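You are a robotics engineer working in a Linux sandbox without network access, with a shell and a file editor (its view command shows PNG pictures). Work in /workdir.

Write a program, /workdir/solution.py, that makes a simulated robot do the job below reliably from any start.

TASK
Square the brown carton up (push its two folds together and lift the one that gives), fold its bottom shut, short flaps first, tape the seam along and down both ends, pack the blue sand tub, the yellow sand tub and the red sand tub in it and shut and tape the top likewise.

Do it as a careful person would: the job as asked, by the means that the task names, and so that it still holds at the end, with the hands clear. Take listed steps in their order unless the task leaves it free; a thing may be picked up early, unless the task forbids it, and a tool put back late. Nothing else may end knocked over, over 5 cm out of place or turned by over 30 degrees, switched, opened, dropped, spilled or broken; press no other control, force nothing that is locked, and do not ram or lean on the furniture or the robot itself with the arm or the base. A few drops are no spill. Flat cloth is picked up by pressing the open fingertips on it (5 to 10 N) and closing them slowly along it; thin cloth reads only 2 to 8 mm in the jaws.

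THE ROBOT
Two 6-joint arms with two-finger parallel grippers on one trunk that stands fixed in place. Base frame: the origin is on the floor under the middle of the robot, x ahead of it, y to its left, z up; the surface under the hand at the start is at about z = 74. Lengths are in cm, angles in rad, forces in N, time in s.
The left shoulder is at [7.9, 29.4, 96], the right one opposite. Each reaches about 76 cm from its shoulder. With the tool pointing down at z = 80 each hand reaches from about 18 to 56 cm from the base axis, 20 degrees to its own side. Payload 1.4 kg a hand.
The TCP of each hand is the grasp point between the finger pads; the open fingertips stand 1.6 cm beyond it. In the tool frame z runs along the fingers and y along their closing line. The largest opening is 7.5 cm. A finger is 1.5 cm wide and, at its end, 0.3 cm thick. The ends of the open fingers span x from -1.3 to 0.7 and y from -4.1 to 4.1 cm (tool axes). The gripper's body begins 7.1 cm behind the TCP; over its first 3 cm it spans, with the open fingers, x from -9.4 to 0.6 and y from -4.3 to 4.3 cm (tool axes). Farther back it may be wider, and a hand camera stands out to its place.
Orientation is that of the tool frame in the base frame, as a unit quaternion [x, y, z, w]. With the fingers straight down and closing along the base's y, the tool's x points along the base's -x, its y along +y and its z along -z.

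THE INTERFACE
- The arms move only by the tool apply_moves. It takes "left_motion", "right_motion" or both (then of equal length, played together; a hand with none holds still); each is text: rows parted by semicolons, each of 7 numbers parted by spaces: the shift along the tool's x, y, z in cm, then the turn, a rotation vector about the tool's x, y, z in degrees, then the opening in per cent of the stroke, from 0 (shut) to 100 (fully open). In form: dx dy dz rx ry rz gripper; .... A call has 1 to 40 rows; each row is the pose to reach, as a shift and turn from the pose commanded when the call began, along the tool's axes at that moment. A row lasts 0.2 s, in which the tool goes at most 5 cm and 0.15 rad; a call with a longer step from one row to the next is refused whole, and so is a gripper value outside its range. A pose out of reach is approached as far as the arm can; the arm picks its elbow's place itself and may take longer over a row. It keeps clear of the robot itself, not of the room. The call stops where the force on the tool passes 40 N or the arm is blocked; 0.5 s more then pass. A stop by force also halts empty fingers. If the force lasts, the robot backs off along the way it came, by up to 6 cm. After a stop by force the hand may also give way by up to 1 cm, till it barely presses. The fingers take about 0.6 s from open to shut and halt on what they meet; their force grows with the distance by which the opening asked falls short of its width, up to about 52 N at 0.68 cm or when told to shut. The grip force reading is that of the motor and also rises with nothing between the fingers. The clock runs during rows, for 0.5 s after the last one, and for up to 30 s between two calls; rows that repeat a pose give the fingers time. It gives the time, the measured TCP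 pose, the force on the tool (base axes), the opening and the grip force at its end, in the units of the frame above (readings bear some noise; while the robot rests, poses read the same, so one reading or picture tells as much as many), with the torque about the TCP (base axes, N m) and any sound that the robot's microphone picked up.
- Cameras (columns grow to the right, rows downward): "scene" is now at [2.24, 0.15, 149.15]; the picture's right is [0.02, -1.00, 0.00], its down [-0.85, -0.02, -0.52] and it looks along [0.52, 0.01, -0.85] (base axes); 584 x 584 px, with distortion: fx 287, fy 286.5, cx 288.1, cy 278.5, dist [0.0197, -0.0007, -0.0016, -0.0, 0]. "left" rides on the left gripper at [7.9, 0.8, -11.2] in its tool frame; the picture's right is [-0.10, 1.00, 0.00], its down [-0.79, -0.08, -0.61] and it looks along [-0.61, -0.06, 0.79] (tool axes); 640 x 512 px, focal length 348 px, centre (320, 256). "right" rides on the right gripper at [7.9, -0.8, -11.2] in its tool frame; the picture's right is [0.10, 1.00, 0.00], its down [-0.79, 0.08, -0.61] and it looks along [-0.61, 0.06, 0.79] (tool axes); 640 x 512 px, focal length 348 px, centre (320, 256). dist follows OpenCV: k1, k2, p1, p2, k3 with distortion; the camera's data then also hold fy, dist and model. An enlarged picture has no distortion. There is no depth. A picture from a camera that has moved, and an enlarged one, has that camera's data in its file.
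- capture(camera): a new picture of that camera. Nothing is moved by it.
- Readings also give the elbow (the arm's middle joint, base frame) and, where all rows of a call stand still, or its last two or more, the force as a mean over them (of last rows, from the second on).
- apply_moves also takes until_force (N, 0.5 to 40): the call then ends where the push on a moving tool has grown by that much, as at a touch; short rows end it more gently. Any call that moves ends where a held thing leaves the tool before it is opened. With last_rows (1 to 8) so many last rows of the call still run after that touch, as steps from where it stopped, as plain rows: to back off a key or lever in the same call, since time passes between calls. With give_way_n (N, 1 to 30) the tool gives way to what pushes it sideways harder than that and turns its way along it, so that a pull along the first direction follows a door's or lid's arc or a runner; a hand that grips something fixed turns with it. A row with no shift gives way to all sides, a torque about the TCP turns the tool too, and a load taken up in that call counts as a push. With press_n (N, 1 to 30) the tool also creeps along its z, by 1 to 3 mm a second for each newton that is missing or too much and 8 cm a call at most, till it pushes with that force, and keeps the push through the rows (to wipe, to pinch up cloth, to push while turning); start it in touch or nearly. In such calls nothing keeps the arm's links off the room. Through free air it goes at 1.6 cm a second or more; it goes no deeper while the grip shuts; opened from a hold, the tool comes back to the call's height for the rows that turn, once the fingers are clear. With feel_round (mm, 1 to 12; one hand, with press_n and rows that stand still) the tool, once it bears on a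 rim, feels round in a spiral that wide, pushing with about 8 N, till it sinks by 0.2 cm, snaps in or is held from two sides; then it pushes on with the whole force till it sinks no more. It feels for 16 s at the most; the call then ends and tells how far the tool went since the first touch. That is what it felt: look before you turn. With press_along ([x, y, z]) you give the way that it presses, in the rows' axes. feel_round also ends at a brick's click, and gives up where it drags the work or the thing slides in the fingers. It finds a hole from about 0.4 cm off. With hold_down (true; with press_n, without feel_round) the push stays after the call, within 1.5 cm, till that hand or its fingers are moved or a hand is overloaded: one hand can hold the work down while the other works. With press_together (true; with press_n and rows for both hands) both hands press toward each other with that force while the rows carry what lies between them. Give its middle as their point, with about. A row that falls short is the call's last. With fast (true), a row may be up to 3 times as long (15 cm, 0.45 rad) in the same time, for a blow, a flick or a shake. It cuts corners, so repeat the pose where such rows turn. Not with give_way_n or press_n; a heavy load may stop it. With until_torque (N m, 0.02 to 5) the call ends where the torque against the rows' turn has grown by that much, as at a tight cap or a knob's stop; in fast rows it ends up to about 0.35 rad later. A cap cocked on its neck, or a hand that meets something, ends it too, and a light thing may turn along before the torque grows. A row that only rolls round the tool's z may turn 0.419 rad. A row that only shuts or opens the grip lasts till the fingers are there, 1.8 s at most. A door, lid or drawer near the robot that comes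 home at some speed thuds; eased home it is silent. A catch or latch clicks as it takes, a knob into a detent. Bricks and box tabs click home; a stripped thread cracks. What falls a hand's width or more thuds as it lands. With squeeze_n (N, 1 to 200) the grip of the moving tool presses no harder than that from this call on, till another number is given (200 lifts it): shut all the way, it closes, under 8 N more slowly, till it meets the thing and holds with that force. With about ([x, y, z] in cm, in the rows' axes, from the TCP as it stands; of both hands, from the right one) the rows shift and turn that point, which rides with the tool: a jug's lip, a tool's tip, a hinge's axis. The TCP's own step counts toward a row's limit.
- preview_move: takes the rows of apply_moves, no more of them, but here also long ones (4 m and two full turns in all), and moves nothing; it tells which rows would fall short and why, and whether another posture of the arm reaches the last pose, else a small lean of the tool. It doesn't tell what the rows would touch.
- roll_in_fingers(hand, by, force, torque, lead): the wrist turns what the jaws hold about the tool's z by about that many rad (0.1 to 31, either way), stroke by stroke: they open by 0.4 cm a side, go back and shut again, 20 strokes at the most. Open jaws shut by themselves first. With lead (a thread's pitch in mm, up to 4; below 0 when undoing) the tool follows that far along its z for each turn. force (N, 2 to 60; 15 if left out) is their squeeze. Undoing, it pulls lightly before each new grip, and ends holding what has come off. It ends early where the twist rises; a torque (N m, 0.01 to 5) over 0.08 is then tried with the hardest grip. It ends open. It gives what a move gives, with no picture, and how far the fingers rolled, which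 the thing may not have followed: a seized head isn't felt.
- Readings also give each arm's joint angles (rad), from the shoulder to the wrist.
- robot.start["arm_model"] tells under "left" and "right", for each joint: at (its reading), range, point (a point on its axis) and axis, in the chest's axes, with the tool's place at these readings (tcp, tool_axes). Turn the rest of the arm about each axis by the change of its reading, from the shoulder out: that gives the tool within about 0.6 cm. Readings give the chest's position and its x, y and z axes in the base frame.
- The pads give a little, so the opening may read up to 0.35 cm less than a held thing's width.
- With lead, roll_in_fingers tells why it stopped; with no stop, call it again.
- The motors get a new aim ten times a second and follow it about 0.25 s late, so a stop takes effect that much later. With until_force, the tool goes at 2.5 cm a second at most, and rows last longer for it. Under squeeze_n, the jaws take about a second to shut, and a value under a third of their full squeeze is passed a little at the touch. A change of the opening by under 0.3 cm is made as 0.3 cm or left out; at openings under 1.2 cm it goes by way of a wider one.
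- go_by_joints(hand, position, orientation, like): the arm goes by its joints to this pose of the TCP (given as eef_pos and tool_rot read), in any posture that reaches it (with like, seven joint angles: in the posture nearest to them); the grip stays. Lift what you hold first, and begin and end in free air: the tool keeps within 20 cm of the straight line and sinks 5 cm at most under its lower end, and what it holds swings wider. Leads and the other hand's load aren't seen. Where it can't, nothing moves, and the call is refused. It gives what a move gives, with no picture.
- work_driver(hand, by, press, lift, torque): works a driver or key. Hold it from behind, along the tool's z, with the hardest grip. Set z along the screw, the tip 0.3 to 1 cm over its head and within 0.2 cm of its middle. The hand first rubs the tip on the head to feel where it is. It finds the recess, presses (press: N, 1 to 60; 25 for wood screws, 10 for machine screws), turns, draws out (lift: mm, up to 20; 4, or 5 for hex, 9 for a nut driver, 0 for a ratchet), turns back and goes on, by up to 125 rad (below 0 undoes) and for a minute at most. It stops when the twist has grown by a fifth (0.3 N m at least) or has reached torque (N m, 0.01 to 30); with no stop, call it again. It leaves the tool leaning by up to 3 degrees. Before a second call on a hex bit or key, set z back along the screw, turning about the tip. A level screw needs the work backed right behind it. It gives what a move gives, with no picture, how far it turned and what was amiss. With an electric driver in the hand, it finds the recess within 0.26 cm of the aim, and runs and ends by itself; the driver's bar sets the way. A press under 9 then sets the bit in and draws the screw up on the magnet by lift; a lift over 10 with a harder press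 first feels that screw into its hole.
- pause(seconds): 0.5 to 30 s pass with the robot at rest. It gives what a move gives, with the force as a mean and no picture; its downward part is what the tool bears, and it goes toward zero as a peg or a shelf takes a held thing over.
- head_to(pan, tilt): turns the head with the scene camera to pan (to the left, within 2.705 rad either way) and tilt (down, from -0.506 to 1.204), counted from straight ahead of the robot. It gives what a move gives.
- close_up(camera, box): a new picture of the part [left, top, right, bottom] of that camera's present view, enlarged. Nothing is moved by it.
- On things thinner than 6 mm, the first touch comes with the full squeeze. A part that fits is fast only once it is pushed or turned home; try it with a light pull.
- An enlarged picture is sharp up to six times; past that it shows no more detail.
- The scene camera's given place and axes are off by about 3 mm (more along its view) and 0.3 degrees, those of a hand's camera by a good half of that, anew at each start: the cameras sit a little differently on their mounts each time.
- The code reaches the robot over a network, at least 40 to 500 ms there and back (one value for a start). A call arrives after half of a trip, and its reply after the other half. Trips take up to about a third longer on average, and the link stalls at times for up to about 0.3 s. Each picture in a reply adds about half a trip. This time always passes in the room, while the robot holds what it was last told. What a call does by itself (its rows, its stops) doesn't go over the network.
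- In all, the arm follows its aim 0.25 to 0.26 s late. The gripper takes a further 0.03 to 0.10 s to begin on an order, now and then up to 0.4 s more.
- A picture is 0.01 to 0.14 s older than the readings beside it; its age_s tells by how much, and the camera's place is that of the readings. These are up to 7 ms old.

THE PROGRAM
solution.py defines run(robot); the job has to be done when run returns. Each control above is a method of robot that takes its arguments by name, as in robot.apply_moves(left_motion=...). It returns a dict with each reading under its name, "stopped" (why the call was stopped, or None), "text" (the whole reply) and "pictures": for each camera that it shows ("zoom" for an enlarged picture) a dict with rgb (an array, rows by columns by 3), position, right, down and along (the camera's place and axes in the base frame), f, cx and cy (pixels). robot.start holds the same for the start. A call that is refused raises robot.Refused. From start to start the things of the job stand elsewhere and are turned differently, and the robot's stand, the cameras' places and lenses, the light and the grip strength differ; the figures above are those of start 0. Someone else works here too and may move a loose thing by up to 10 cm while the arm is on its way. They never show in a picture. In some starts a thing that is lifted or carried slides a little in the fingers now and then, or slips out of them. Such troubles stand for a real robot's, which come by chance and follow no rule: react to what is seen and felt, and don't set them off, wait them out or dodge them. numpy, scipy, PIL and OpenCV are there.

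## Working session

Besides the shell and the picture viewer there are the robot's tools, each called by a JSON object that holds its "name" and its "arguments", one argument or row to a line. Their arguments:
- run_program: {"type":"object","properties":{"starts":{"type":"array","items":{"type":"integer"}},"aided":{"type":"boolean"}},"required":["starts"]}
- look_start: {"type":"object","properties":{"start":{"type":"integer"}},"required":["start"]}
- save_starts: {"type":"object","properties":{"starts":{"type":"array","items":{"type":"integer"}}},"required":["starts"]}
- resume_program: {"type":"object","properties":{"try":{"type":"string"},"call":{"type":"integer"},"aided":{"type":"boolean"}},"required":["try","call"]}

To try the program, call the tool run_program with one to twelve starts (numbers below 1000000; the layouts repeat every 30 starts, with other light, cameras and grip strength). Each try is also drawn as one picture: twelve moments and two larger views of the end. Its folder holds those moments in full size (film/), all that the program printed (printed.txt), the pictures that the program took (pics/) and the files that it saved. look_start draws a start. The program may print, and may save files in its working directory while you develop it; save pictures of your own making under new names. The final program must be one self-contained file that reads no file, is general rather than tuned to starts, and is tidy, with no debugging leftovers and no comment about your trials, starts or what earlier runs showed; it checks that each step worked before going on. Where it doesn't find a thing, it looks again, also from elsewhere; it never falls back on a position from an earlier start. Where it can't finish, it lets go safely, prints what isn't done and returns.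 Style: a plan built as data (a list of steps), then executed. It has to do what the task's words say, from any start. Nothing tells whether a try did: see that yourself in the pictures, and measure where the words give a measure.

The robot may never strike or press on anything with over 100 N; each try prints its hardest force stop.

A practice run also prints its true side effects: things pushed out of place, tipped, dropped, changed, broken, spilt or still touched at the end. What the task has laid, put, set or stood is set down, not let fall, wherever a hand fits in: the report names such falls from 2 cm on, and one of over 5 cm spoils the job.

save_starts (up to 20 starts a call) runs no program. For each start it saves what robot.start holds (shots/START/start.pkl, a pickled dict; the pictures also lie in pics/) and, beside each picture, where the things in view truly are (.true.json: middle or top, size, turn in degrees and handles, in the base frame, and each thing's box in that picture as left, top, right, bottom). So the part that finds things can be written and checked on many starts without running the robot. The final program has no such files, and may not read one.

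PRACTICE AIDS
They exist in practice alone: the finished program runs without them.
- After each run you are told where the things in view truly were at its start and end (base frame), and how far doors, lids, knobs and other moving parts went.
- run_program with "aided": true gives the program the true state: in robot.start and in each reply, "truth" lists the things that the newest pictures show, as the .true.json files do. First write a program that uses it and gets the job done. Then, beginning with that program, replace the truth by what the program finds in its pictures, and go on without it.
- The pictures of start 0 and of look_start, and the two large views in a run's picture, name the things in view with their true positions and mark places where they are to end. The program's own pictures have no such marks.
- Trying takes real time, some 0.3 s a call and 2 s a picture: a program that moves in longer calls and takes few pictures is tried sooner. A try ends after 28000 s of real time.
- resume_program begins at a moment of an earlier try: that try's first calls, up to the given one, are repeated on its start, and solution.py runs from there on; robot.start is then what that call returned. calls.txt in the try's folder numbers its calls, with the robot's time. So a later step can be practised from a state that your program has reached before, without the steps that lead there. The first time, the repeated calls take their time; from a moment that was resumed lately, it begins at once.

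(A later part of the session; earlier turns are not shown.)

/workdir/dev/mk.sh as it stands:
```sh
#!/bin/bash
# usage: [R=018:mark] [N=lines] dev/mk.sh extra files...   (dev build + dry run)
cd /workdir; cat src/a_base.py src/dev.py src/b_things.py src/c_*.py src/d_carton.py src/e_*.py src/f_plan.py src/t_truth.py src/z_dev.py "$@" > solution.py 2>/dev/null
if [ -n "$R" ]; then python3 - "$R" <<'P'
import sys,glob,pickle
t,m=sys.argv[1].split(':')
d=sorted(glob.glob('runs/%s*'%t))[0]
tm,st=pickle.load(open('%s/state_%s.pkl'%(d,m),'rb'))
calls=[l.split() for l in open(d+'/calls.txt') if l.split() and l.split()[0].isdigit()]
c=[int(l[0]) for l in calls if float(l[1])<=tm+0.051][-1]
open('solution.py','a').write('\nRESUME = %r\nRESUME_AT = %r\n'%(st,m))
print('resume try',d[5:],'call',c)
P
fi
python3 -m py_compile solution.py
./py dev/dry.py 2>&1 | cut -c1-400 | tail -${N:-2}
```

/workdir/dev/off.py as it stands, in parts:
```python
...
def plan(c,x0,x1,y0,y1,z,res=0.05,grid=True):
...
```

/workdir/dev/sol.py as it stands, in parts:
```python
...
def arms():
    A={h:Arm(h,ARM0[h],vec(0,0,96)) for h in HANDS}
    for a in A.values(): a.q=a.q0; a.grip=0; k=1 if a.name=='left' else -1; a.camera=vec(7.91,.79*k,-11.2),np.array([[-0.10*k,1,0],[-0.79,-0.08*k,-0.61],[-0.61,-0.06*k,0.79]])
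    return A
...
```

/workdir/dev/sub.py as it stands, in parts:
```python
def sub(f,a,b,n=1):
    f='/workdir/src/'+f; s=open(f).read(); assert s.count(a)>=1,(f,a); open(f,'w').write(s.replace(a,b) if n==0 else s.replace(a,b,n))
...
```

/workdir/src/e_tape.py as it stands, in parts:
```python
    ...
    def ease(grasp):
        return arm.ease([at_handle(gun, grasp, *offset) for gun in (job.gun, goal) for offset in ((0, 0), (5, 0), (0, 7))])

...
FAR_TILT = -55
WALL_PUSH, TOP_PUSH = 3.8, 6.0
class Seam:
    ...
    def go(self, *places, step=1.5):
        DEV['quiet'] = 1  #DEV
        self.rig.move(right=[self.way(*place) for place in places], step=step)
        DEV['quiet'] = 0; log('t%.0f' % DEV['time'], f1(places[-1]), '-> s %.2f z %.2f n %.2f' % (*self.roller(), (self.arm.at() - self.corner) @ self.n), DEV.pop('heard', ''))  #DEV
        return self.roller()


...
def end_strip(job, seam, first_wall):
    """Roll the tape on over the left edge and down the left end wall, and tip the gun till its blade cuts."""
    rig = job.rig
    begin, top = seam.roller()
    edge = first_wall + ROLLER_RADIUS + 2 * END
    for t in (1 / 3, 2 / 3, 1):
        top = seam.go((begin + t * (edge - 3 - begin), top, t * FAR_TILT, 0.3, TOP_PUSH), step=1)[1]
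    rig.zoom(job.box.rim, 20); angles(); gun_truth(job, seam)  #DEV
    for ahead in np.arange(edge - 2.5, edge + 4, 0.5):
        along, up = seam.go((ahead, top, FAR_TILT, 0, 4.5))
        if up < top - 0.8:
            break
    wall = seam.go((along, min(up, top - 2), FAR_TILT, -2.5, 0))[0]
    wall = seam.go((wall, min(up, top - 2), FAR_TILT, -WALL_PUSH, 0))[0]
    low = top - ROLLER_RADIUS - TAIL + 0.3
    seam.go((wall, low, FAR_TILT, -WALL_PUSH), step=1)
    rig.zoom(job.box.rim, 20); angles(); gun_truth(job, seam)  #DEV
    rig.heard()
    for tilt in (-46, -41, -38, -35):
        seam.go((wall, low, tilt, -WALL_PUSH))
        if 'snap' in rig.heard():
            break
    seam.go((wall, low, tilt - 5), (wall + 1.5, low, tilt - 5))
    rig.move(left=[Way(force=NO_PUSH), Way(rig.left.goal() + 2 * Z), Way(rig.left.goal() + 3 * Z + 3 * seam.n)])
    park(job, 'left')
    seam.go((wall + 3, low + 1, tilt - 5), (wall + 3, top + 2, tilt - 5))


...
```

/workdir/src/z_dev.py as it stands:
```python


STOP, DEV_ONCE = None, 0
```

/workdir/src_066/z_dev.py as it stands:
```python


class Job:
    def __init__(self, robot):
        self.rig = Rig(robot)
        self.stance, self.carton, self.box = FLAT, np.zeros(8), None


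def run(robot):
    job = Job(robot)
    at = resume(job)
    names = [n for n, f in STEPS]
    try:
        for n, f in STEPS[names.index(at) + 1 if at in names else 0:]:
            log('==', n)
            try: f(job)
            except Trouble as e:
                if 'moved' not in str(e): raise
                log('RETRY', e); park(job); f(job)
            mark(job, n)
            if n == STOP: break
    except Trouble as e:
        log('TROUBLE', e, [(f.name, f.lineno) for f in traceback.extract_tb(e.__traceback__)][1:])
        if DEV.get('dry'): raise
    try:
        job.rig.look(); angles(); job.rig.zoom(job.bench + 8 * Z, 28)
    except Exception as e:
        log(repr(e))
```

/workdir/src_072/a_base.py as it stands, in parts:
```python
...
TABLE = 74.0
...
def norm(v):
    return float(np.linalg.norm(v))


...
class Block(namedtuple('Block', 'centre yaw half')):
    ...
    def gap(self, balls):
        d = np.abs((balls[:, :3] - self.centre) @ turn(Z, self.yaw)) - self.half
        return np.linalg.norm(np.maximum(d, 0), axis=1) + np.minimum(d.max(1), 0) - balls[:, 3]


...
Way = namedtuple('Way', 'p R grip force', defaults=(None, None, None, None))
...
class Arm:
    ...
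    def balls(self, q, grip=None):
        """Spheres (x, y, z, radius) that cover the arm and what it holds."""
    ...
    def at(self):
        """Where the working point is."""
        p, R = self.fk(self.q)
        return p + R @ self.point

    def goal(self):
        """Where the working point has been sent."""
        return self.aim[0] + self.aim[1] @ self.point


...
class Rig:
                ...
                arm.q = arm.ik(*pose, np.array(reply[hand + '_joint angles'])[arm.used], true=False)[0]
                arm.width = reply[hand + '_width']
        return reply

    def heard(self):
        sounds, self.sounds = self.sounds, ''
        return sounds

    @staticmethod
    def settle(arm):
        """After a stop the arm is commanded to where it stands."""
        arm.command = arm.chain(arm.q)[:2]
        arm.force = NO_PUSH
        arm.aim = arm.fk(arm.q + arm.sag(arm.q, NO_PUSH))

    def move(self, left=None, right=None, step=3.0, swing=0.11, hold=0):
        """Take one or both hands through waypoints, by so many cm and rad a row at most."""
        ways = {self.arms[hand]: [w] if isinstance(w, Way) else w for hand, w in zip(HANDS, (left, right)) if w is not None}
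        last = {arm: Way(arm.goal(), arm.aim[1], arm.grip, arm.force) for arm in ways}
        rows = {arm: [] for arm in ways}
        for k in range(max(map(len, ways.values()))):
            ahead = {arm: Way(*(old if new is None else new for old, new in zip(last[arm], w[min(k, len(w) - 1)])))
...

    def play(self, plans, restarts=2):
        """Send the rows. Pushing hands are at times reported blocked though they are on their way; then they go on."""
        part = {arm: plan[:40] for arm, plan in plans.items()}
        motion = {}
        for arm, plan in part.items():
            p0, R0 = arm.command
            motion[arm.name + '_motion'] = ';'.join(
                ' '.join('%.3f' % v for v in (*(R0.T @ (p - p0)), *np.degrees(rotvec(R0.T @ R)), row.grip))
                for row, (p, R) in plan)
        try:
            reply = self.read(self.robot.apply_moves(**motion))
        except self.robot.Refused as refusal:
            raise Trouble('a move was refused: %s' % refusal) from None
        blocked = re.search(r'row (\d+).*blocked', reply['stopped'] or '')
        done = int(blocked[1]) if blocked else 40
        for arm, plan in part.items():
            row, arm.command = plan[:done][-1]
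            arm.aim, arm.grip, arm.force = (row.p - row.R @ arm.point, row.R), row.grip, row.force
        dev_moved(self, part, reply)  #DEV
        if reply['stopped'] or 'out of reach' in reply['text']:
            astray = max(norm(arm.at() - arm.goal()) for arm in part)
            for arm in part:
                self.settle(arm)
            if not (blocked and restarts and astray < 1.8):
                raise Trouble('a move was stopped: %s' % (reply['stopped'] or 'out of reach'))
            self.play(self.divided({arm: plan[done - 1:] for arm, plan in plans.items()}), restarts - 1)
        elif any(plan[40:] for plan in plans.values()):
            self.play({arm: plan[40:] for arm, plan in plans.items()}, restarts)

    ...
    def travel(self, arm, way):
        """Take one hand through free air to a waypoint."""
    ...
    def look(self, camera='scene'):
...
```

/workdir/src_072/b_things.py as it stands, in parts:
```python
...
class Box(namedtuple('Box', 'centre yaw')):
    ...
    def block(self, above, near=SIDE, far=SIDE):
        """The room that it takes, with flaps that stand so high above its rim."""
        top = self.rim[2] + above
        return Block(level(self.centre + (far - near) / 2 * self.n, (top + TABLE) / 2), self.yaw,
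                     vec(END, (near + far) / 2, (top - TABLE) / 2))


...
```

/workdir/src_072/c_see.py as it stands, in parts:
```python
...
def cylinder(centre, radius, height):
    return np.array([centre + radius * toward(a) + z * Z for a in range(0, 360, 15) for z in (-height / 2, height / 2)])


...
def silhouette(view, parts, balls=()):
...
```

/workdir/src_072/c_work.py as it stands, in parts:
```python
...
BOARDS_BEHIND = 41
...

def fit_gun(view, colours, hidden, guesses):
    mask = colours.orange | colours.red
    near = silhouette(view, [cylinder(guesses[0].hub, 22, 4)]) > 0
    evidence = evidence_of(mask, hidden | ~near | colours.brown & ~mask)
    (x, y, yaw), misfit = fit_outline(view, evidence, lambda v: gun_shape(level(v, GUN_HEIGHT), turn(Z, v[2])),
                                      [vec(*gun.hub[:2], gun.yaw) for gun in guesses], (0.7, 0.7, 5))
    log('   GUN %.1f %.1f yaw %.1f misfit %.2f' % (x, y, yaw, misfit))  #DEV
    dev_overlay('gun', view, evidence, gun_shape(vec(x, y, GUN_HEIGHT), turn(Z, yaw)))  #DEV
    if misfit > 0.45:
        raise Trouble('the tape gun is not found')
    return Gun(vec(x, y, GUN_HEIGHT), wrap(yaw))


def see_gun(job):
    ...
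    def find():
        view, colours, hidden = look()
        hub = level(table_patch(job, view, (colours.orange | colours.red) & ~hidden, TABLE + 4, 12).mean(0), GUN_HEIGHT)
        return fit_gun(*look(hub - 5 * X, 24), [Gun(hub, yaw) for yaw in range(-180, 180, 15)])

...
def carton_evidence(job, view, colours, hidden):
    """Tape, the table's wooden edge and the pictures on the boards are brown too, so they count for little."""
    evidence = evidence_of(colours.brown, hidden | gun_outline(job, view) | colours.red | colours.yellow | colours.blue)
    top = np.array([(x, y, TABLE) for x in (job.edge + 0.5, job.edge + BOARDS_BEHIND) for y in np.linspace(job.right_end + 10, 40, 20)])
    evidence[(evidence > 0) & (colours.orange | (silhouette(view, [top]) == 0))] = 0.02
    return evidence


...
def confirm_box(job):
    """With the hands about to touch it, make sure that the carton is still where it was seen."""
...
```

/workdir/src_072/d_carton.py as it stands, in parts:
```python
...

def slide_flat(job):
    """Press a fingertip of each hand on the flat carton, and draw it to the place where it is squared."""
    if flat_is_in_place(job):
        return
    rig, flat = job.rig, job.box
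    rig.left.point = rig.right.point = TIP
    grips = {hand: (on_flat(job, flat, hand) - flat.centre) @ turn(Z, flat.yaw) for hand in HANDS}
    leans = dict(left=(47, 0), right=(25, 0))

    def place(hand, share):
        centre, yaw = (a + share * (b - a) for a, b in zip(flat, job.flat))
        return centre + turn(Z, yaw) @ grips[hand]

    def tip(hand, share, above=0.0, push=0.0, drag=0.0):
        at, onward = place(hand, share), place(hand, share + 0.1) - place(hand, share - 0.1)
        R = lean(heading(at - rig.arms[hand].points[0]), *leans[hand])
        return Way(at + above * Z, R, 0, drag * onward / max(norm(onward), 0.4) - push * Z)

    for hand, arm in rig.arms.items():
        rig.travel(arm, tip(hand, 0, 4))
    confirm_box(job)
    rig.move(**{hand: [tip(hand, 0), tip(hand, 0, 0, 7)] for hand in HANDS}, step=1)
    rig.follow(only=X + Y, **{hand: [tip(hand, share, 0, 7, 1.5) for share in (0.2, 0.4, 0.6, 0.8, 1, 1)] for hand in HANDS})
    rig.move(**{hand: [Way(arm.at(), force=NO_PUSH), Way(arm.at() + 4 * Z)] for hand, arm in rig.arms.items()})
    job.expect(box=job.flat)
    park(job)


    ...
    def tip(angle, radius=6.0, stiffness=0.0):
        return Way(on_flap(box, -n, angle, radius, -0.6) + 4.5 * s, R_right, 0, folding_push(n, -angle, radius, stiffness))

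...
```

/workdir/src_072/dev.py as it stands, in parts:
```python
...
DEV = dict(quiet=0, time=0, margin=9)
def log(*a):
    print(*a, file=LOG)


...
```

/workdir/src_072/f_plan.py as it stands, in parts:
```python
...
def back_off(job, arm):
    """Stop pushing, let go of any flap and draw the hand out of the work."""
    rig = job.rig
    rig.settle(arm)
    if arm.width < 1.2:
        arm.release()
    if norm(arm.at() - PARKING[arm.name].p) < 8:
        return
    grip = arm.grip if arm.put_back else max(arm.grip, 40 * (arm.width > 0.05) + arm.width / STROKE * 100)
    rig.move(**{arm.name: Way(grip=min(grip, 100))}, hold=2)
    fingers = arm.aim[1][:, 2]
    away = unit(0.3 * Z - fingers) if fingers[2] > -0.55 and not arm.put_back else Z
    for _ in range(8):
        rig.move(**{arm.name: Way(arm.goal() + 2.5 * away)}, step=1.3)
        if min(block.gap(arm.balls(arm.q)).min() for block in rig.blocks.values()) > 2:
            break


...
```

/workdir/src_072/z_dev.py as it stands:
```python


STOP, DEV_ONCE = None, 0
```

View /workdir/tmp/m.png

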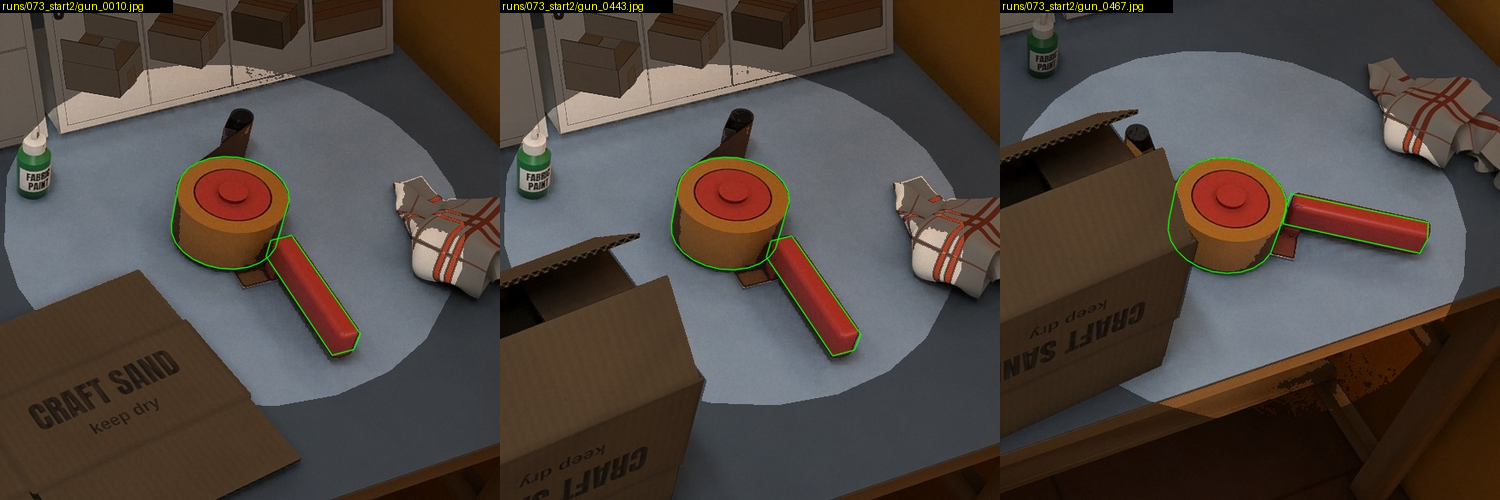

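```bash
cd /workdir; cat > tmp/e.py <<'E'
from sub import *
sub('src/a_base.py','''        """Send the rows. Pushing hands are at times reported blocked though they are on their way; then they go on."""
        part = {arm: plan[:40] for arm, plan in plans.items()}
''','''        """Send the rows. Pushing hands are at times reported blocked though they are on their way; then they go on."""
        count = min(self.call_length(arm, plan) for arm, plan in plans.items())
        part = {arm: plan[:count] for arm, plan in plans.items()}
''')
sub('src/a_base.py','''    def play(self, plans, restarts=2):''','''    @staticmethod
    def call_length(arm, plan):
        """How many rows go into one call. A push that grows by much within a call would be taken for a blocked arm."""
        return max(1, len(list(takewhile(lambda entry: norm(entry[0].force) < norm(arm.force) + 6.1, plan[:40]))))

    def play(self, plans, restarts=2):''')
sub('src/a_base.py','''        done = int(blocked[1]) if blocked else 40
''','''        done = int(blocked[1]) if blocked else count
''')
sub('src/a_base.py','''            astray = max(norm(arm.at() - arm.goal()) for arm in part)
''','''            astray = max(norm(arm.at() - arm.goal()) - 0.12 * norm(arm.force) for arm in part)
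''')
sub('src/a_base.py','''        elif any(plan[40:] for plan in plans.values()):
            self.play({arm: plan[40:] for arm, plan in plans.items()}, restarts)''','''        elif any(plan[count:] for plan in plans.values()):
            self.play({arm: plan[count:] for arm, plan in plans.items()}, restarts)''')
sub('src/e_tape.py','''        if up < top - 0.8:
            break
    wall = seam.go((along, min(up, top - 2), FAR_TILT, -2.5, 0))[0]
    wall = seam.go((wall, min(up, top - 2), FAR_TILT, -WALL_PUSH, 0))[0]
''','''        if up < top - 1.3:
            break
    wall = seam.go((along, top - 2.4, FAR_TILT, -2, 1.5))[0]
    wall = seam.go((wall, top - 2.4, FAR_TILT, -WALL_PUSH, 1))[0]
''')
sub('src/c_work.py','''def fit_gun(view, colours, hidden, guesses):
    mask = colours.orange | colours.red
    near = silhouette(view, [cylinder(guesses[0].hub, 22, 4)]) > 0
''','''def table_top(job, view):
    """The pixels of the table between its edge and the boards behind."""
    return silhouette(view, [[(x, y, TABLE) for x in (job.edge + 0.5, job.edge + BOARDS_BEHIND) for y in np.linspace(job.right_end + 10, 40, 20)]]) > 0


def fit_gun(job, view, colours, hidden, guesses):
    mask = colours.orange | colours.red
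    near = (silhouette(view, [cylinder(guesses[0].hub, 22, 4)]) > 0) & (colours.red | ~mask | table_top(job, view))
''')
sub('src/c_work.py',"return fit_gun(*look(","return fit_gun(job, *look(")
sub('src/c_work.py','''    top = np.array([(x, y, TABLE) for x in (job.edge + 0.5, job.edge + BOARDS_BEHIND) for y in np.linspace(job.right_end + 10, 40, 20)])
    evidence[(evidence > 0) & (colours.orange | (silhouette(view, [top]) == 0))] = 0.02
''','''    evidence[(evidence > 0) & (colours.orange | ~table_top(job, view))] = 0.02
''')
sub('src/f_plan.py','''    for _ in range(8):
        rig.move(**{arm.name: Way(arm.goal() + 2.5 * away)}, step=1.3)
        if min(block.gap(arm.balls(arm.q)).min() for block in rig.blocks.values()) > 2:
            break
''','''    for _ in range(8):
        if min(block.gap(arm.balls(arm.q)).min() for block in rig.blocks.values()) > (0.5 if arm.put_back else 2):
            break
        rig.move(**{arm.name: Way(arm.goal() + 2.5 * away)}, step=1.3)
''')
sub('src/d_carton.py','''    leans = dict(left=(47, 0), right=(25, 0))
''','''    leans = {}
''')
sub('src/d_carton.py','''    for hand, arm in rig.arms.items():
        rig.travel(arm, tip(hand, 0, 4))
    confirm_box(job)
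    rig.move(**{hand: [tip(hand, 0), tip''','''    for hand, arm in rig.arms.items():
        for leans[hand] in GRIPPING_LEANS:
            if arm.ease([tip(hand, share, above) for share in (0, 1) for above in (0, 4)]) > 0.18:
                break
        log('   lean', hand, leans[hand], arm.ease([tip(hand, share, above) for share in (0, 1) for above in (0, 4)]))  #DEV
        rig.travel(arm, tip(hand, 0, 4))
    confirm_box(job)
    rig.move(**{hand: [tip(hand, 0), tip''')
sub('src/d_carton.py','''def slide_flat(job):''','''# Tilts and rolls at which a finger bears with its rough end or back, not with its smooth edge.
GRIPPING_LEANS = ((25, 0), (33, 0), (45, -85), (52, -80), (56, -70))


def slide_flat(job):''')
E
./py tmp/e.py; dev/mk.sh; cat dev/corners.sh; sed -n 1,200p dev/dry.py
```

```text
The carton is packed and taped.
DRY OK arms gap 1.7 time 898 cpu 12.7
#!/bin/bash
# dry-run solution.py (built without R) on the corner layouts
cd /workdir; printf '%s\n' ${@:-28 14 23 17 8 25 27 0} | xargs -P2 -I{} bash -c 'echo "L={}: $(L={} ./py dev/dry.py 2>&1 | grep -v "^t[0-9]\|^TROUBLE\|PIN\|HAND\|WALLS\|TUB\|^SPOTS\|^Trouble" | awk -f dev/corners.awk | tr "\n" " " | cut -c1-900)"'
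import sys,os,pickle,time,traceback
import numpy as np
from scipy.spatial.transform import Rotation as Rot
os.makedirs('/tmp/dry',exist_ok=True); os.chdir('/tmp/dry')
g={'__name__':'lib'}; exec(compile(open('/workdir/solution.py').read(),'solution.py','exec'),g)
HANDS=g['HANDS']; vec=g['vec']; Z=g['Z']; Box=g['Box']
class Fake:
    class Refused(Exception): pass
    def __init__(s):
        s.start=pickle.load(open('/workdir/shots/28/start.pkl','rb'))
        s.now=dict(s.start); s.now['stopped']=None; s.now['text']=''
        s.kin={h:g['Arm'](h,s.start['arm_model'][h],vec(0,0,96)) for h in HANDS}
        s.q={h:s.kin[h].q0.copy() for h in HANDS}
        s.cmd={h:s.kin[h].chain(s.q[h])[:2] for h in HANDS}
        s.gap=99; s.rows={h:[] for h in HANDS}; s.true={}
    def put(s,h,p,R,q):
        s.q[h]=q; s.cmd[h]=(p,R); s.now[h+'_eef_pos']=p; s.now[h+'_tool_rot']=Rot.from_matrix(R).as_quat(); s.now[h+'_joint angles']=np.insert(q,2,0)
    def apply_moves(s,**k):
        rows={h:[np.array(r.split(),float) for r in k[h+'_motion'].split(';')] for h in HANDS if h+'_motion' in k}
        base=dict(s.cmd); n=len(next(iter(rows.values()))); arms=g['DEV']['rig'].arms; worst=99
        for i in range(n):
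            for h in rows:
                r=rows[h][i]; p0,R0=base[h]; prev=s.cmd[h]
                p=p0+R0@r[:3]; R=R0@Rot.from_rotvec(np.radians(r[3:6])).as_matrix()
                assert np.linalg.norm(p-prev[0])<=5.001 and np.linalg.norm(g['rotvec'](prev[1].T@R))<=.1501,'step'
                s.put(h,p,R,s.kin[h].ik(p,R,s.q[h])[0]); s.now[h+'_width']=round(max(r[6]*.075,g['DEV'].get('width',{}).get(h,0)),2)
            if s.rows:
                for h in rows: s.true[h]=s.rows[h].pop(0) if s.rows[h] else (print("   DIVIDED",h) or s.true[h])
            a,b=[arms[h].balls(s.true.get(h,s.q[h])) for h in HANDS]
            Dm=np.linalg.norm(a[:,None,:3]-b[None,:,:3],axis=2)-a[:,None,3]-b[None,:,3]
            if Dm.min()<worst: worst=Dm.min(); pair=tuple(int(t) for t in np.unravel_index(Dm.argmin(),Dm.shape))
        for h in rows:
            p,R=s.kin[h].chain(s.true[h])[:2]; s.now[h+'_eef_pos']=p; s.now[h+'_tool_rot']=Rot.from_matrix(R).as_quat(); s.now[h+'_joint angles']=np.insert(s.true[h],2,0)
        if worst<3: print('   arms gap %.1f'%worst,'%d/%d'%pair)
        s.gap=min(s.gap,worst)
        s.now['time']+=n*.2+.5
        return dict(s.now,text='')
    def pause(s,seconds): s.now['time']+=seconds; return dict(s.now)
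    def capture(s,camera): return dict(s.now,pictures={camera:s.start['pictures'][camera]})
    def close_up(s,camera,box): return dict(s.now,pictures={'zoom':s.start['pictures'][camera]})
    def head_to(s,**k): return dict(s.now)
r=Fake()
dr=g['dev_row']
ALL=[]
g['dev_row']=lambda a,q,m:(dr(a,q,m),r.rows[a.name].append(q),ALL.append((a.name,q,a.point)))
if 'RESUME' in g:
    st=pickle.loads(g['RESUME'])
    for h in HANDS:
        a=st['arms'][h]; r.put(h,*a['command'],r.kin[h].ik(*a['command'],a['q'])[0])
    r.start=dict(r.now,pictures=r.start['pictures'])
LAY=pickle.load(open('/workdir/dev/layouts.pkl','rb'))[int(os.environ.get('L',28))]
D=vec(*LAY['d'],0); Block=g['Block']
def see_table(job):
    job.edge=35+D[0]; job.right_end=-85; job.table=np.zeros(3)
    job.rig.blocks['table']=Block(vec(job.edge+50,0,64),0,vec(50,120,10)); job.rig.blocks['boards']=Block(vec(job.edge+58,0,74),0,vec(20,120,60))
def see_tray(job): job.rig.blocks['tray']=Block(vec(*LAY['tray'][:2],74),LAY['tray'][2],vec(9.5,9.5,1.2))
def see_box(job,stances=(),scan=()):
    if job.box is None: job.expect(box=Box(vec(*LAY['flat'][:2],74),LAY['flat'][2]+180))
    if sys._getframe(1).f_code.co_name=='route': return Box(job.box.centre+vec(*eval(os.environ.get('LAG','0,1')),0),job.box.yaw+(-7 if job.box.yaw>120 else 7))
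    return job.box
GUN=[float(x) for x in os.environ.get('GUN','%f,%f,0'%(65+D[0],-54+D[1])).split(',')]
def see_gun(job):
    job.gun=job.gun or g['Gun'](vec(*GUN[:2],76.9),GUN[2]); job.rig.blocks['gun']=g['gun_block'](job.gun); return job.gun
def see_tub(job,c):
    if c not in job.rig.blocks: job.rig.blocks[c]=g['tub_block'](g['level'](LAY['tubs'][c],78.6))
    return job.rig.blocks[c].centre+2.1*Z
def feel(rig,arm,place):
    rig.move(**{arm.name:g['Way'](place-Z)}); return place[2]
g['Rig'].feel=feel; g['Rig'].heard=lambda s:'rip snap'
def see_roller(job):
    seam=g['Seam'](job); job.rig.travel(seam.arm,seam.way(-5.5,-2)); T=g['TAPING']; g['hold_gun'](job,T._replace(axes=g['turn'](g['Y'],float(os.environ.get('SAG',0)))@T.axes))
class Col:
    def __init__(s,v,t): s.red=s.blue=s.yellow=s.light=np.zeros((9,9))
g['View'].sample=lambda s,im,P:np.tile((np.abs(np.arange(41)-20)<6)*1.,(5,1))
def widths(f,hand,w):
    def h(job,*a):
        k=hand or a[0].name; g['DEV']['width']={k:w}
        try: return f(job,*a)
        finally: g['DEV']['width']={}
    return h
def mark(j,n):
    print('   margin %.2f'%g['DEV']['margin'],g['DEV']['margin_q'] if g['DEV']['margin']<.12 else ''); g['DEV'].update(margin=9); return n==g['STOP']
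g.update(see_table=see_table,see_tray=see_tray,see_box=see_box,see_gun=see_gun,see_tub=see_tub,confirm_box=lambda job:0,see_roller=see_roller,Colours=Col,fit_arm=lambda *a:9,
  find_lid=lambda v,m,z,x,y:vec(np.mean(x),np.mean(y),z),angles=lambda:0,mark=mark,glance=lambda *a:(g['DEV']['rig'].scene,Col(0,0),0),
  pinch_board=widths(g['pinch_board'],None,.2),take_tub=widths(g['take_tub'],None,5),take_gun=widths(g['take_gun'],'right',2.2))
g['PLAN'][:]=[st._replace(check=None) for st in g['PLAN']]
if not os.environ.get('CAL'): g['PLAN'][1:3]=[st._replace(action=lambda *a:0) for st in g['PLAN'][1:3]]
if 'Seam' in g:
    real=g['Seam'].roller
    def roller(m):
        a,u=real(m); F=m.arm.force; fs=F@m.s; E=2*g['END']
        if fs>2: return (-1.2,u) if u<.4 else (1.0,1.2)
        if F[2]<-2: return (a,1.2) if a<E+.4 else (E+1.2,-1.5)
        if fs<-2: return E+1.2,u
        return a,u
    g['Seam'].roller=roller
g['DEV']['dry']=True
t=time.time()
try: g['run'](r); print('DRY OK arms gap %.1f'%r.gap,'time',round(r.now['time']),'cpu %.1f'%(time.time()-t))
except Exception as e: print('DRY FAIL',repr(e),[(f.name,f.lineno) for f in traceback.extract_tb(e.__traceback__)][1:])
pickle.dump(ALL,open('/tmp/dry/rows.pkl','wb'))Traceback (most recent call last):
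  File "/workdir/tmp/e.py", line 2, in <module>
    sub('src/a_base.py','''        """Send the rows. Pushing hands are at times reported blocked though they are on their way; then they go on."""
    ~~~^^^^^^^^^^^^^^^^^^^^^^^^^^^^^^^^^^^^^^^^^^^^^^^^^^^^^^^^^^^^^^^^^^^^^^^^^^^^^^^^^^^^^^^^^^^^^^^^^^^^^^^^^^^^^^^^^^^^^^^^^^^^^^^^^^^^^^^^^^^
            part = {arm: plan[:40] for arm, plan in plans.items()}
            ^^^^^^^^^^^^^^^^^^^^^^^^^^^^^^^^^^^^^^^^^^^^^^^^^^^^^^
    ...<2 lines>...
            part = {arm: plan[:count] for arm, plan in plans.items()}
            ^^^^^^^^^^^^^^^^^^^^^^^^^^^^^^^^^^^^^^^^^^^^^^^^^^^^^^^^^
    ''')
    ^^^^
  File "/workdir/dev/sub.py", line 2, in sub
    f='/workdir/src/'+f; s=open(f).read(); assert s.count(a)>=1,(f,a); open(f,'w').write(s.replace(a,b) if n==0 else s.replace(a,b,n))
                           ~~~~^^^
FileNotFoundError: [Errno 2] No such file or directory: '/workdir/src/src/a_base.py'
```

```bash
cd /workdir; cat dev/sub.py; sed -i "s#'src/#'#g" tmp/e.py; ./py tmp/e.py; echo "STOP, DEV_ONCE = 3, 0" > tmp/o.py; dev/mk.sh tmp/o.py; for L in 5 6 2 23 14 17 8 27 9; do echo L$L $(L=$L ./py dev/dry.py | grep 'lean\|gap\|FAIL' | tr '\n' ' '); done
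```

```text
def sub(f,a,b,n=1):
    f='/workdir/src/'+f; s=open(f).read(); assert s.count(a)>=1,(f,a); open(f,'w').write(s.replace(a,b) if n==0 else s.replace(a,b,n))
def between(f,a,b,new):
    f='/workdir/src/'+f; s=open(f).read(); i=s.index(a); j=s.index(b,i) if b else len(s); open(f,'w').write(s[:i]+new+s[j:])
   margin 9.00 
DRY OK arms gap 41.1 time 9 cpu 0.1
L5 lean left (25, 0) 0.2 lean right (25, 0) 0.2 DRY OK arms gap 9.7 time 40 cpu 0.4
L6 lean left (33, 0) 0.2 lean right (25, 0) 0.2 DRY OK arms gap 11.1 time 40 cpu 0.5
L2 DRY OK arms gap 41.1 time 9 cpu 0.1
L23 lean left (45, -85) 0.2 lean right (25, 0) 0.2 DRY OK arms gap 15.5 time 39 cpu 0.5
L14 lean left (45, -85) 0.2 lean right (25, 0) 0.2 DRY OK arms gap 15.4 time 37 cpu 0.7
L17 DRY OK arms gap 41.1 time 9 cpu 0.1
L8 lean left (33, 0) 0.2 lean right (25, 0) 0.2 DRY OK arms gap 11.0 time 40 cpu 0.5
L27 DRY OK arms gap 41.1 time 9 cpu 0.1
L9 lean left (33, 0) 0.2 lean right (25, 0) 0.2 DRY OK arms gap 11.1 time 39 cpu 0.5
```

```bash
cd /workdir; echo "STOP, DEV_ONCE = None, 3" > tmp/o.py; dev/mk.sh tmp/o.py
```

```text
The carton is packed and taped.
DRY OK arms gap 1.7 time 902 cpu 13.1
```

{"name": "run_program", "arguments": {
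  "starts": [5,6,2,23],
  "aided": true
}}

```text
start 5: the program ran to its end; ended at 645 s after 337 calls; force stops 1, the hardest at 40 N; side effects: none; picture: runs/074_start5/film.png
truly, at the start (base frame, cm): brown carton middle [42.8, -6.4, 74.2], turned -90.0 degrees; blue sand tub middle [47.8, 23.9, 76.5], turned -122.0 degrees; brown carton inside top [38.3, -6.4, 81.8], turned -90.0 degrees; yellow sand tub middle [48.4, 14.1, 76.5], turned -85.0 degrees; red sand tub middle [56.2, 20.2, 76.5], turned -116.0 degrees; brown carton left bottom flap middle [34.3, -2.9, 74.8], turned to 0.0 degrees (shut 90.0, open 0.0); brown carton front bottom flap middle [33.9, -6.4, 74.2], turned to 0.0 degrees (shut 90.0, open 0.0); brown carton back bottom flap middle [34.0, -21.4, 75.1], turned to 0.0 degrees (shut 90.0, open 0.0); brown carton left wall middle [42.8, -2.9, 74.8], turned to 2.0 degrees (shut 90.0, open 0.0); brown carton back wall middle [42.9, -21.4, 75.1], turned to 178.0 degrees (shut 90.0, open 0.0); brown carton left top flap middle [51.3, -2.8, 74.8], turned to 0.0 degrees (shut 90.0, open 0.0); brown carton front top flap middle [51.7, -6.3, 74.2], turned to 0.0 degrees (shut 90.0, open 0.0); order tray middle [50.6, 18.4, 74.6], turned -104.0 degrees; brown carton back top flap middle [51.7, -21.3, 75.1], turned to 0.0 degrees (shut 90.0, open 0.0); folded yellow t-shirt middle [46.8, 45.8, 77.1], turned -89.0 degrees; folded yellow t-shirt middle [47.9, 45.1, 75.0], turned -91.0 degrees
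truly, at the end (base frame, cm): brown carton middle [29.1, -4.0, 86.6], turned -88.0 degrees; blue sand tub middle [47.9, 24.2, 76.5], turned -122.0 degrees; brown carton inside top [36.8, -3.8, 91.1], turned -88.0 degrees; yellow sand tub middle [48.4, 14.4, 76.5], turned -85.0 degrees; red sand tub middle [56.3, 20.5, 76.5], turned -116.0 degrees; folded yellow t-shirt middle [46.8, 45.8, 77.1], turned -89.0 degrees; folded yellow t-shirt middle [47.9, 45.1, 75.0], turned -91.0 degrees; tea towel middle [47.7, -63.9, 76.1], its own corners [[36.5, -64.5, 74.1], [45.6, -68.7, 74.1], [60.5, -66.2, 74.1], [46.2, -66.6, 79.9]], 20% lying open; brown carton left wall middle [36.5, 7.1, 86.6], turned to 87.7 degrees (shut 90.0, open 0.0); brown carton right wall middle [37.2, -15.2, 86.6], turned to 87.7 degrees (shut 90.0, open 0.0); brown carton left bottom flap middle [36.5, 3.3, 91.4], turned to 88.7 degrees (shut 90.0, open 0.0); brown carton left top flap middle [36.5, 7.1, 78.2], turned to 1.3 degrees (shut 90.0, open 0.0); brown carton right bottom flap middle [37.2, -11.4, 91.3], turned to 90.9 degrees (shut 90.0, open 0.0); order tray middle [50.7, 18.8, 74.6], turned -104.0 degrees
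truly, parts that move: brown carton left bottom flap turns from 90 (shut) to 0 (open) degrees: 0 at the start, 0 to 144.8 on the way, 88.7 at the end; brown carton front bottom flap turns from 90 (shut) to 0 (open) degrees: 0 at the start, -34.4 to 90.3 on the way, 52.7 at the end; brown carton back bottom flap turns from 90 (shut) to 0 (open) degrees: 0 at the start, -19.2 to 90.4 on the way, 52.7 at the end; brown carton left wall turns from 90 (shut) to 0 (open) degrees: 2 at the start, 2 to 135 on the way, 87.7 at the end; brown carton back wall turns from 90 (shut) to 0 (open) degrees: 178 at the start, 45 to 178 on the way, 92.3 at the end; brown carton left top flap turns from 90 (shut) to 0 (open) degrees: 0 at the start, 0 to 1.3 on the way, 1.3 at the end; brown carton front top flap turns from 90 (shut) to 0 (open) degrees: 0 at the start, -1 to 4 on the way, 2.1 at the end; brown carton back top flap turns from 90 (shut) to 0 (open) degrees: 0 at the start, 0 to 6.8 on the way, 0.9 at the end
Trouble with "square the carton": a move was stopped: stopped in row 2 (left hand): the force on the tool passed its limit at 40 N (the readings are from after the stop); the commanded pose is now the measured one.
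Trouble with "tape the bottom": the tape does not stick to the end wall.
Trouble with "lay the gun ready for the bottom": the right hand cannot reach its place.

start 6: the program ran to its end; ended at 608 s after 311 calls; force stops 0; side effects: none; picture: runs/074_start6/film.png
truly, at the start (base frame, cm): brown carton middle [46.3, -19.6, 74.2], turned -61.0 degrees; blue sand tub middle [49.0, 15.4, 76.5], turned -114.0 degrees; brown carton inside top [42.4, -21.8, 81.8], turned -61.0 degrees; yellow sand tub middle [50.9, 5.8, 76.5], turned -77.0 degrees; red sand tub middle [57.8, 12.9, 76.5], turned -107.0 degrees; brown carton left bottom flap middle [37.2, -20.6, 74.8], turned to 0.0 degrees (shut 90.0, open 0.0); brown carton front bottom flap middle [38.5, -23.9, 74.2], turned to 0.0 degrees (shut 90.0, open 0.0); brown carton left wall middle [44.6, -16.5, 74.8], turned to 2.0 degrees (shut 90.0, open 0.0); brown carton back bottom flap middle [45.7, -37.0, 75.1], turned to 0.0 degrees (shut 90.0, open 0.0); brown carton left top flap middle [52.1, -12.5, 74.8], turned to 0.0 degrees (shut 90.0, open 0.0); order tray middle [52.5, 10.4, 74.6], turned -95.0 degrees; brown carton front top flap middle [54.1, -15.4, 74.2], turned to 0.0 degrees (shut 90.0, open 0.0); brown carton back wall middle [53.5, -32.8, 75.1], turned to 178.0 degrees (shut 90.0, open 0.0); brown carton back top flap middle [61.3, -28.5, 75.1], turned to 0.0 degrees (shut 90.0, open 0.0); folded yellow t-shirt middle [51.8, 35.8, 77.1], turned -89.0 degrees; folded yellow t-shirt middle [52.9, 35.1, 75.0], turned -91.0 degrees
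truly, at the end (base frame, cm): brown carton middle [36.0, -15.9, 86.6], turned -78.0 degrees; blue sand tub middle [49.1, 15.6, 76.5], turned -115.0 degrees; yellow sand tub middle [50.9, 6.0, 76.5], turned -77.0 degrees; red sand tub middle [57.9, 13.1, 76.5], turned -108.0 degrees; folded yellow t-shirt middle [51.8, 35.8, 77.1], turned -89.0 degrees; brown carton right wall middle [45.8, -25.4, 86.6], turned to 89.2 degrees (shut 90.0, open 0.0); brown carton right bottom flap middle [45.0, -21.6, 91.4], turned to 89.4 degrees (shut 90.0, open 0.0); folded yellow t-shirt middle [52.9, 35.1, 75.0], turned -91.0 degrees; brown carton front bottom flap middle [38.9, -15.3, 94.0], turned to 52.9 degrees (shut 90.0, open 0.0); brown carton right top flap middle [45.8, -25.4, 78.2], turned to 0.0 degrees (shut 90.0, open 0.0); red tape gun middle [54.3, -50.3, 76.9], turned 60.0 degrees; brown carton front top flap middle [36.1, -15.9, 77.8], turned to 1.8 degrees (shut 90.0, open 0.0)
truly, parts that move: brown carton left bottom flap turns from 90 (shut) to 0 (open) degrees: 0 at the start, 0 to 145.7 on the way, 87.7 at the end; brown carton front bottom flap turns from 90 (shut) to 0 (open) degrees: 0 at the start, -35 to 90.3 on the way, 52.9 at the end; brown carton left wall turns from 90 (shut) to 0 (open) degrees: 2 at the start, 2 to 135 on the way, 89.2 at the end; brown carton back bottom flap turns from 90 (shut) to 0 (open) degrees: 0 at the start, -19.6 to 90.3 on the way, 52.8 at the end; brown carton left top flap turns from 90 (shut) to 0 (open) degrees: 0 at the start, 0 to 0 on the way, 0 at the end; brown carton front top flap turns from 90 (shut) to 0 (open) degrees: 0 at the start, -1.7 to 5.1 on the way, 1.8 at the end; brown carton back wall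 turns from 90 (shut) to 0 (open) degrees: 178 at the start, 45 to 178 on the way, 90.8 at the end; brown carton back top flap turns from 90 (shut) to 0 (open) degrees: 0 at the start, -0.3 to 4.8 on the way, 1.1 at the end
Trouble with "tape the bottom": the tape does not stick to the end wall.
Trouble with "lay the gun ready for the bottom": the right hand cannot reach its place.
Trouble with "lay the gun ready for the bottom": the right hand cannot reach its place.

start 2: the program ran to its end; ended at 678 s after 392 calls; force stops 0; side effects: none; picture: runs/074_start2/film.png
truly, at the start (base frame, cm): blue sand tub middle [49.7, 15.9, 76.5], turned -125.0 degrees; brown carton inside top [47.1, -18.6, 81.8], turned -82.0 degrees; yellow sand tub middle [49.7, 6.1, 76.5], turned -88.0 degrees; red sand tub middle [57.8, 11.7, 76.5], turned -119.0 degrees; brown carton front bottom flap middle [42.7, -19.2, 74.2], turned to 0.0 degrees (shut 90.0, open 0.0); brown carton left bottom flap middle [42.6, -15.7, 74.8], turned to 0.0 degrees (shut 90.0, open 0.0); brown carton back bottom flap middle [44.7, -34.1, 75.1], turned to 0.0 degrees (shut 90.0, open 0.0); brown carton left wall middle [51.0, -14.6, 74.8], turned to 2.0 degrees (shut 90.0, open 0.0); brown carton back wall middle [53.5, -32.9, 75.1], turned to 178.0 degrees (shut 90.0, open 0.0); brown carton left top flap middle [59.4, -13.4, 74.8], turned to 0.0 degrees (shut 90.0, open 0.0); brown carton front top flap middle [60.3, -16.8, 74.2], turned to 0.0 degrees (shut 90.0, open 0.0); folded yellow t-shirt middle [56.8, 35.8, 77.1], turned -89.0 degrees; brown carton back top flap middle [62.3, -31.7, 75.1], turned to 0.0 degrees (shut 90.0, open 0.0); folded yellow t-shirt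 middle [57.9, 35.1, 75.0], turned -91.0 degrees; order tray middle [52.2, 10.2, 74.6], turned -107.0 degrees
truly, at the end (base frame, cm): brown carton middle [44.6, -25.7, 86.6], turned -46.0 degrees; blue sand tub middle [49.7, 15.9, 76.5], turned -125.0 degrees; yellow sand tub middle [49.7, 6.1, 76.5], turned -88.0 degrees; red sand tub middle [57.8, 11.7, 76.5], turned -119.0 degrees; brown carton front bottom flap middle [46.8, -23.6, 94.0], turned to 53.1 degrees (shut 90.0, open 0.0); red tape gun middle [51.3, -47.9, 76.9], turned 54.0 degrees; brown carton front top flap middle [44.7, -25.7, 77.8], turned to 1.5 degrees (shut 90.0, open 0.0); brown carton left bottom flap middle [45.2, -15.4, 91.4], turned to 88.9 degrees (shut 90.0, open 0.0); folded yellow t-shirt middle [56.8, 35.8, 77.1], turned -89.0 degrees; brown carton right bottom flap middle [55.6, -25.9, 91.3], turned to 91.0 degrees (shut 90.0, open 0.0)
truly, parts that move: brown carton front bottom flap turns from 90 (shut) to 0 (open) degrees: 0 at the start, -35.6 to 90.3 on the way, 53.1 at the end; brown carton left bottom flap turns from 90 (shut) to 0 (open) degrees: 0 at the start, 0 to 144.5 on the way, 88.9 at the end; brown carton back bottom flap turns from 90 (shut) to 0 (open) degrees: 0 at the start, -19.6 to 90.3 on the way, 53.1 at the end; brown carton left wall turns from 90 (shut) to 0 (open) degrees: 2 at the start, 2 to 135 on the way, 87.4 at the end; brown carton back wall turns from 90 (shut) to 0 (open) degrees: 178 at the start, 45 to 178 on the way, 92.6 at the end; brown carton left top flap turns from 90 (shut) to 0 (open) degrees: 0 at the start, 0 to 0 on the way, 0 at the end; brown carton front top flap turns from 90 (shut) to 0 (open) degrees: 0 at the start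, -1.6 to 3.4 on the way, 1.5 at the end; brown carton back top flap turns from 90 (shut) to 0 (open) degrees: 0 at the start, 0 to 6 on the way, 1.4 at the end
Trouble with "tape the bottom": a move was stopped: stopped in row 3 (left hand): the arm was blocked (hand on something outside); the commanded pose is now the measured one.
While recovering: a move was stopped: out of reach
Trouble with "tape the bottom": a move was stopped: stopped in row 3 (left hand): the arm was blocked (hand on something outside); the commanded pose is now the measured one.
Trouble with "tape the bottom": a move was stopped: stopped in row 3 (left hand): the arm was blocked (hand on something outside); the commanded pose is now the measured one.

start 23: the program ran to its end; ended at 696 s after 394 calls; force stops 0; side effects: none; picture: runs/074_start23/film.png
truly, at the start (base frame, cm): brown carton middle [41.4, -25.7, 74.2], turned -85.0 degrees; blue sand tub middle [49.1, 4.8, 76.5], turned -113.0 degrees; brown carton inside top [36.9, -26.0, 81.8], turned -85.0 degrees; yellow sand tub middle [51.3, -4.8, 76.5], turned -75.0 degrees; red sand tub middle [58.0, 2.5, 76.5], turned -106.0 degrees; brown carton left bottom flap middle [32.6, -22.9, 74.8], turned to 0.0 degrees (shut 90.0, open 0.0); brown carton front bottom flap middle [32.5, -26.4, 74.2], turned to 0.0 degrees (shut 90.0, open 0.0); brown carton left wall middle [41.0, -22.2, 74.8], turned to 2.0 degrees (shut 90.0, open 0.0); brown carton left top flap middle [49.5, -21.4, 74.8], turned to 0.0 degrees (shut 90.0, open 0.0); brown carton front top flap middle [50.2, -24.9, 74.2], turned to 0.0 degrees (shut 90.0, open 0.0); folded yellow t-shirt middle [46.8, 25.8, 77.1], turned -89.0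 degrees; brown carton back bottom flap middle [33.8, -41.4, 75.1], turned to 0.0 degrees (shut 90.0, open 0.0); brown carton back wall middle [42.7, -40.6, 75.1], turned to 178.0 degrees (shut 90.0, open 0.0); folded yellow t-shirt middle [47.9, 25.1, 75.0], turned -91.0 degrees; brown carton back top flap middle [51.5, -39.8, 75.1], turned to 0.0 degrees (shut 90.0, open 0.0); order tray middle [52.8, -0.2, 74.6], turned -94.0 degrees
truly, at the end (base frame, cm): brown carton middle [43.0, -29.7, 86.6], turned -45.0 degrees; blue sand tub middle [49.1, 4.8, 76.5], turned -113.0 degrees; brown carton inside top [48.4, -24.2, 91.1], turned -45.0 degrees; yellow sand tub middle [55.2, -3.0, 76.5], turned -70.0 degrees; red sand tub middle [58.0, 2.5, 76.5], turned -106.0 degrees; brown carton front bottom flap middle [45.1, -27.5, 94.0], turned to 53.0 degrees (shut 90.0, open 0.0); brown carton front top flap middle [43.0, -29.7, 77.8], turned to 0.8 degrees (shut 90.0, open 0.0); brown carton left bottom flap middle [43.2, -19.2, 91.4], turned to 88.3 degrees (shut 90.0, open 0.0); red tape gun middle [52.1, -52.3, 76.9], turned 49.0 degrees; brown carton right bottom flap middle [53.8, -29.5, 91.3], turned to 90.6 degrees (shut 90.0, open 0.0); folded yellow t-shirt middle [46.8, 25.8, 77.1], turned -89.0 degrees; brown carton left wall middle [40.6, -16.5, 86.6], turned to 88.5 degrees (shut 90.0, open 0.0); brown carton right wall middle [56.5, -32.2, 86.6], turned to 88.5 degrees (shut 90.0, open 0.0); folded yellow t-shirt middle [47.9, 25.1, 75.0], turned -91.0 degrees; brown carton back bottom flap middle [51.9, -21.2, 94.0], turned to 53.1 degrees (shut 90.0, open 0.0); brown carton left top flap middle [40.6, -16.5, 78.2], turned to 0.0 degrees (shut 90.0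, open 0.0)
truly, parts that move: brown carton left bottom flap turns from 90 (shut) to 0 (open) degrees: 0 at the start, 0 to 145.8 on the way, 88.3 at the end; brown carton front bottom flap turns from 90 (shut) to 0 (open) degrees: 0 at the start, -34.5 to 90.2 on the way, 53 at the end; brown carton left wall turns from 90 (shut) to 0 (open) degrees: 2 at the start, 2 to 135 on the way, 88.5 at the end; brown carton left top flap turns from 90 (shut) to 0 (open) degrees: 0 at the start, 0 to 0 on the way, 0 at the end; brown carton front top flap turns from 90 (shut) to 0 (open) degrees: 0 at the start, -1.3 to 3.7 on the way, 0.8 at the end; brown carton back bottom flap turns from 90 (shut) to 0 (open) degrees: 0 at the start, -20 to 90.3 on the way, 53.1 at the end; brown carton back wall turns from 90 (shut) to 0 (open) degrees: 178 at the start, 45 to 178 on the way, 91.5 at the end; brown carton back top flap turns from 90 (shut) to 0 (open) degrees: 0 at the start, -0.3 to 4.1 on the way, 1.1 at the end
Trouble with "tape the bottom": a move was stopped: stopped in row 3 (left hand): the arm was blocked (hand on something outside); the commanded pose is now the measured one.
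While recovering: the left hand cannot reach its place
Trouble with "tape the bottom": a move was stopped: stopped in row 3 (left hand): the arm was blocked (hand on something outside); the commanded pose is now the measured one.
Trouble with "tape the bottom": a move was stopped: stopped in row 3 (left hand): the arm was blocked (hand on something outside); the commanded pose is now the measured one.
```

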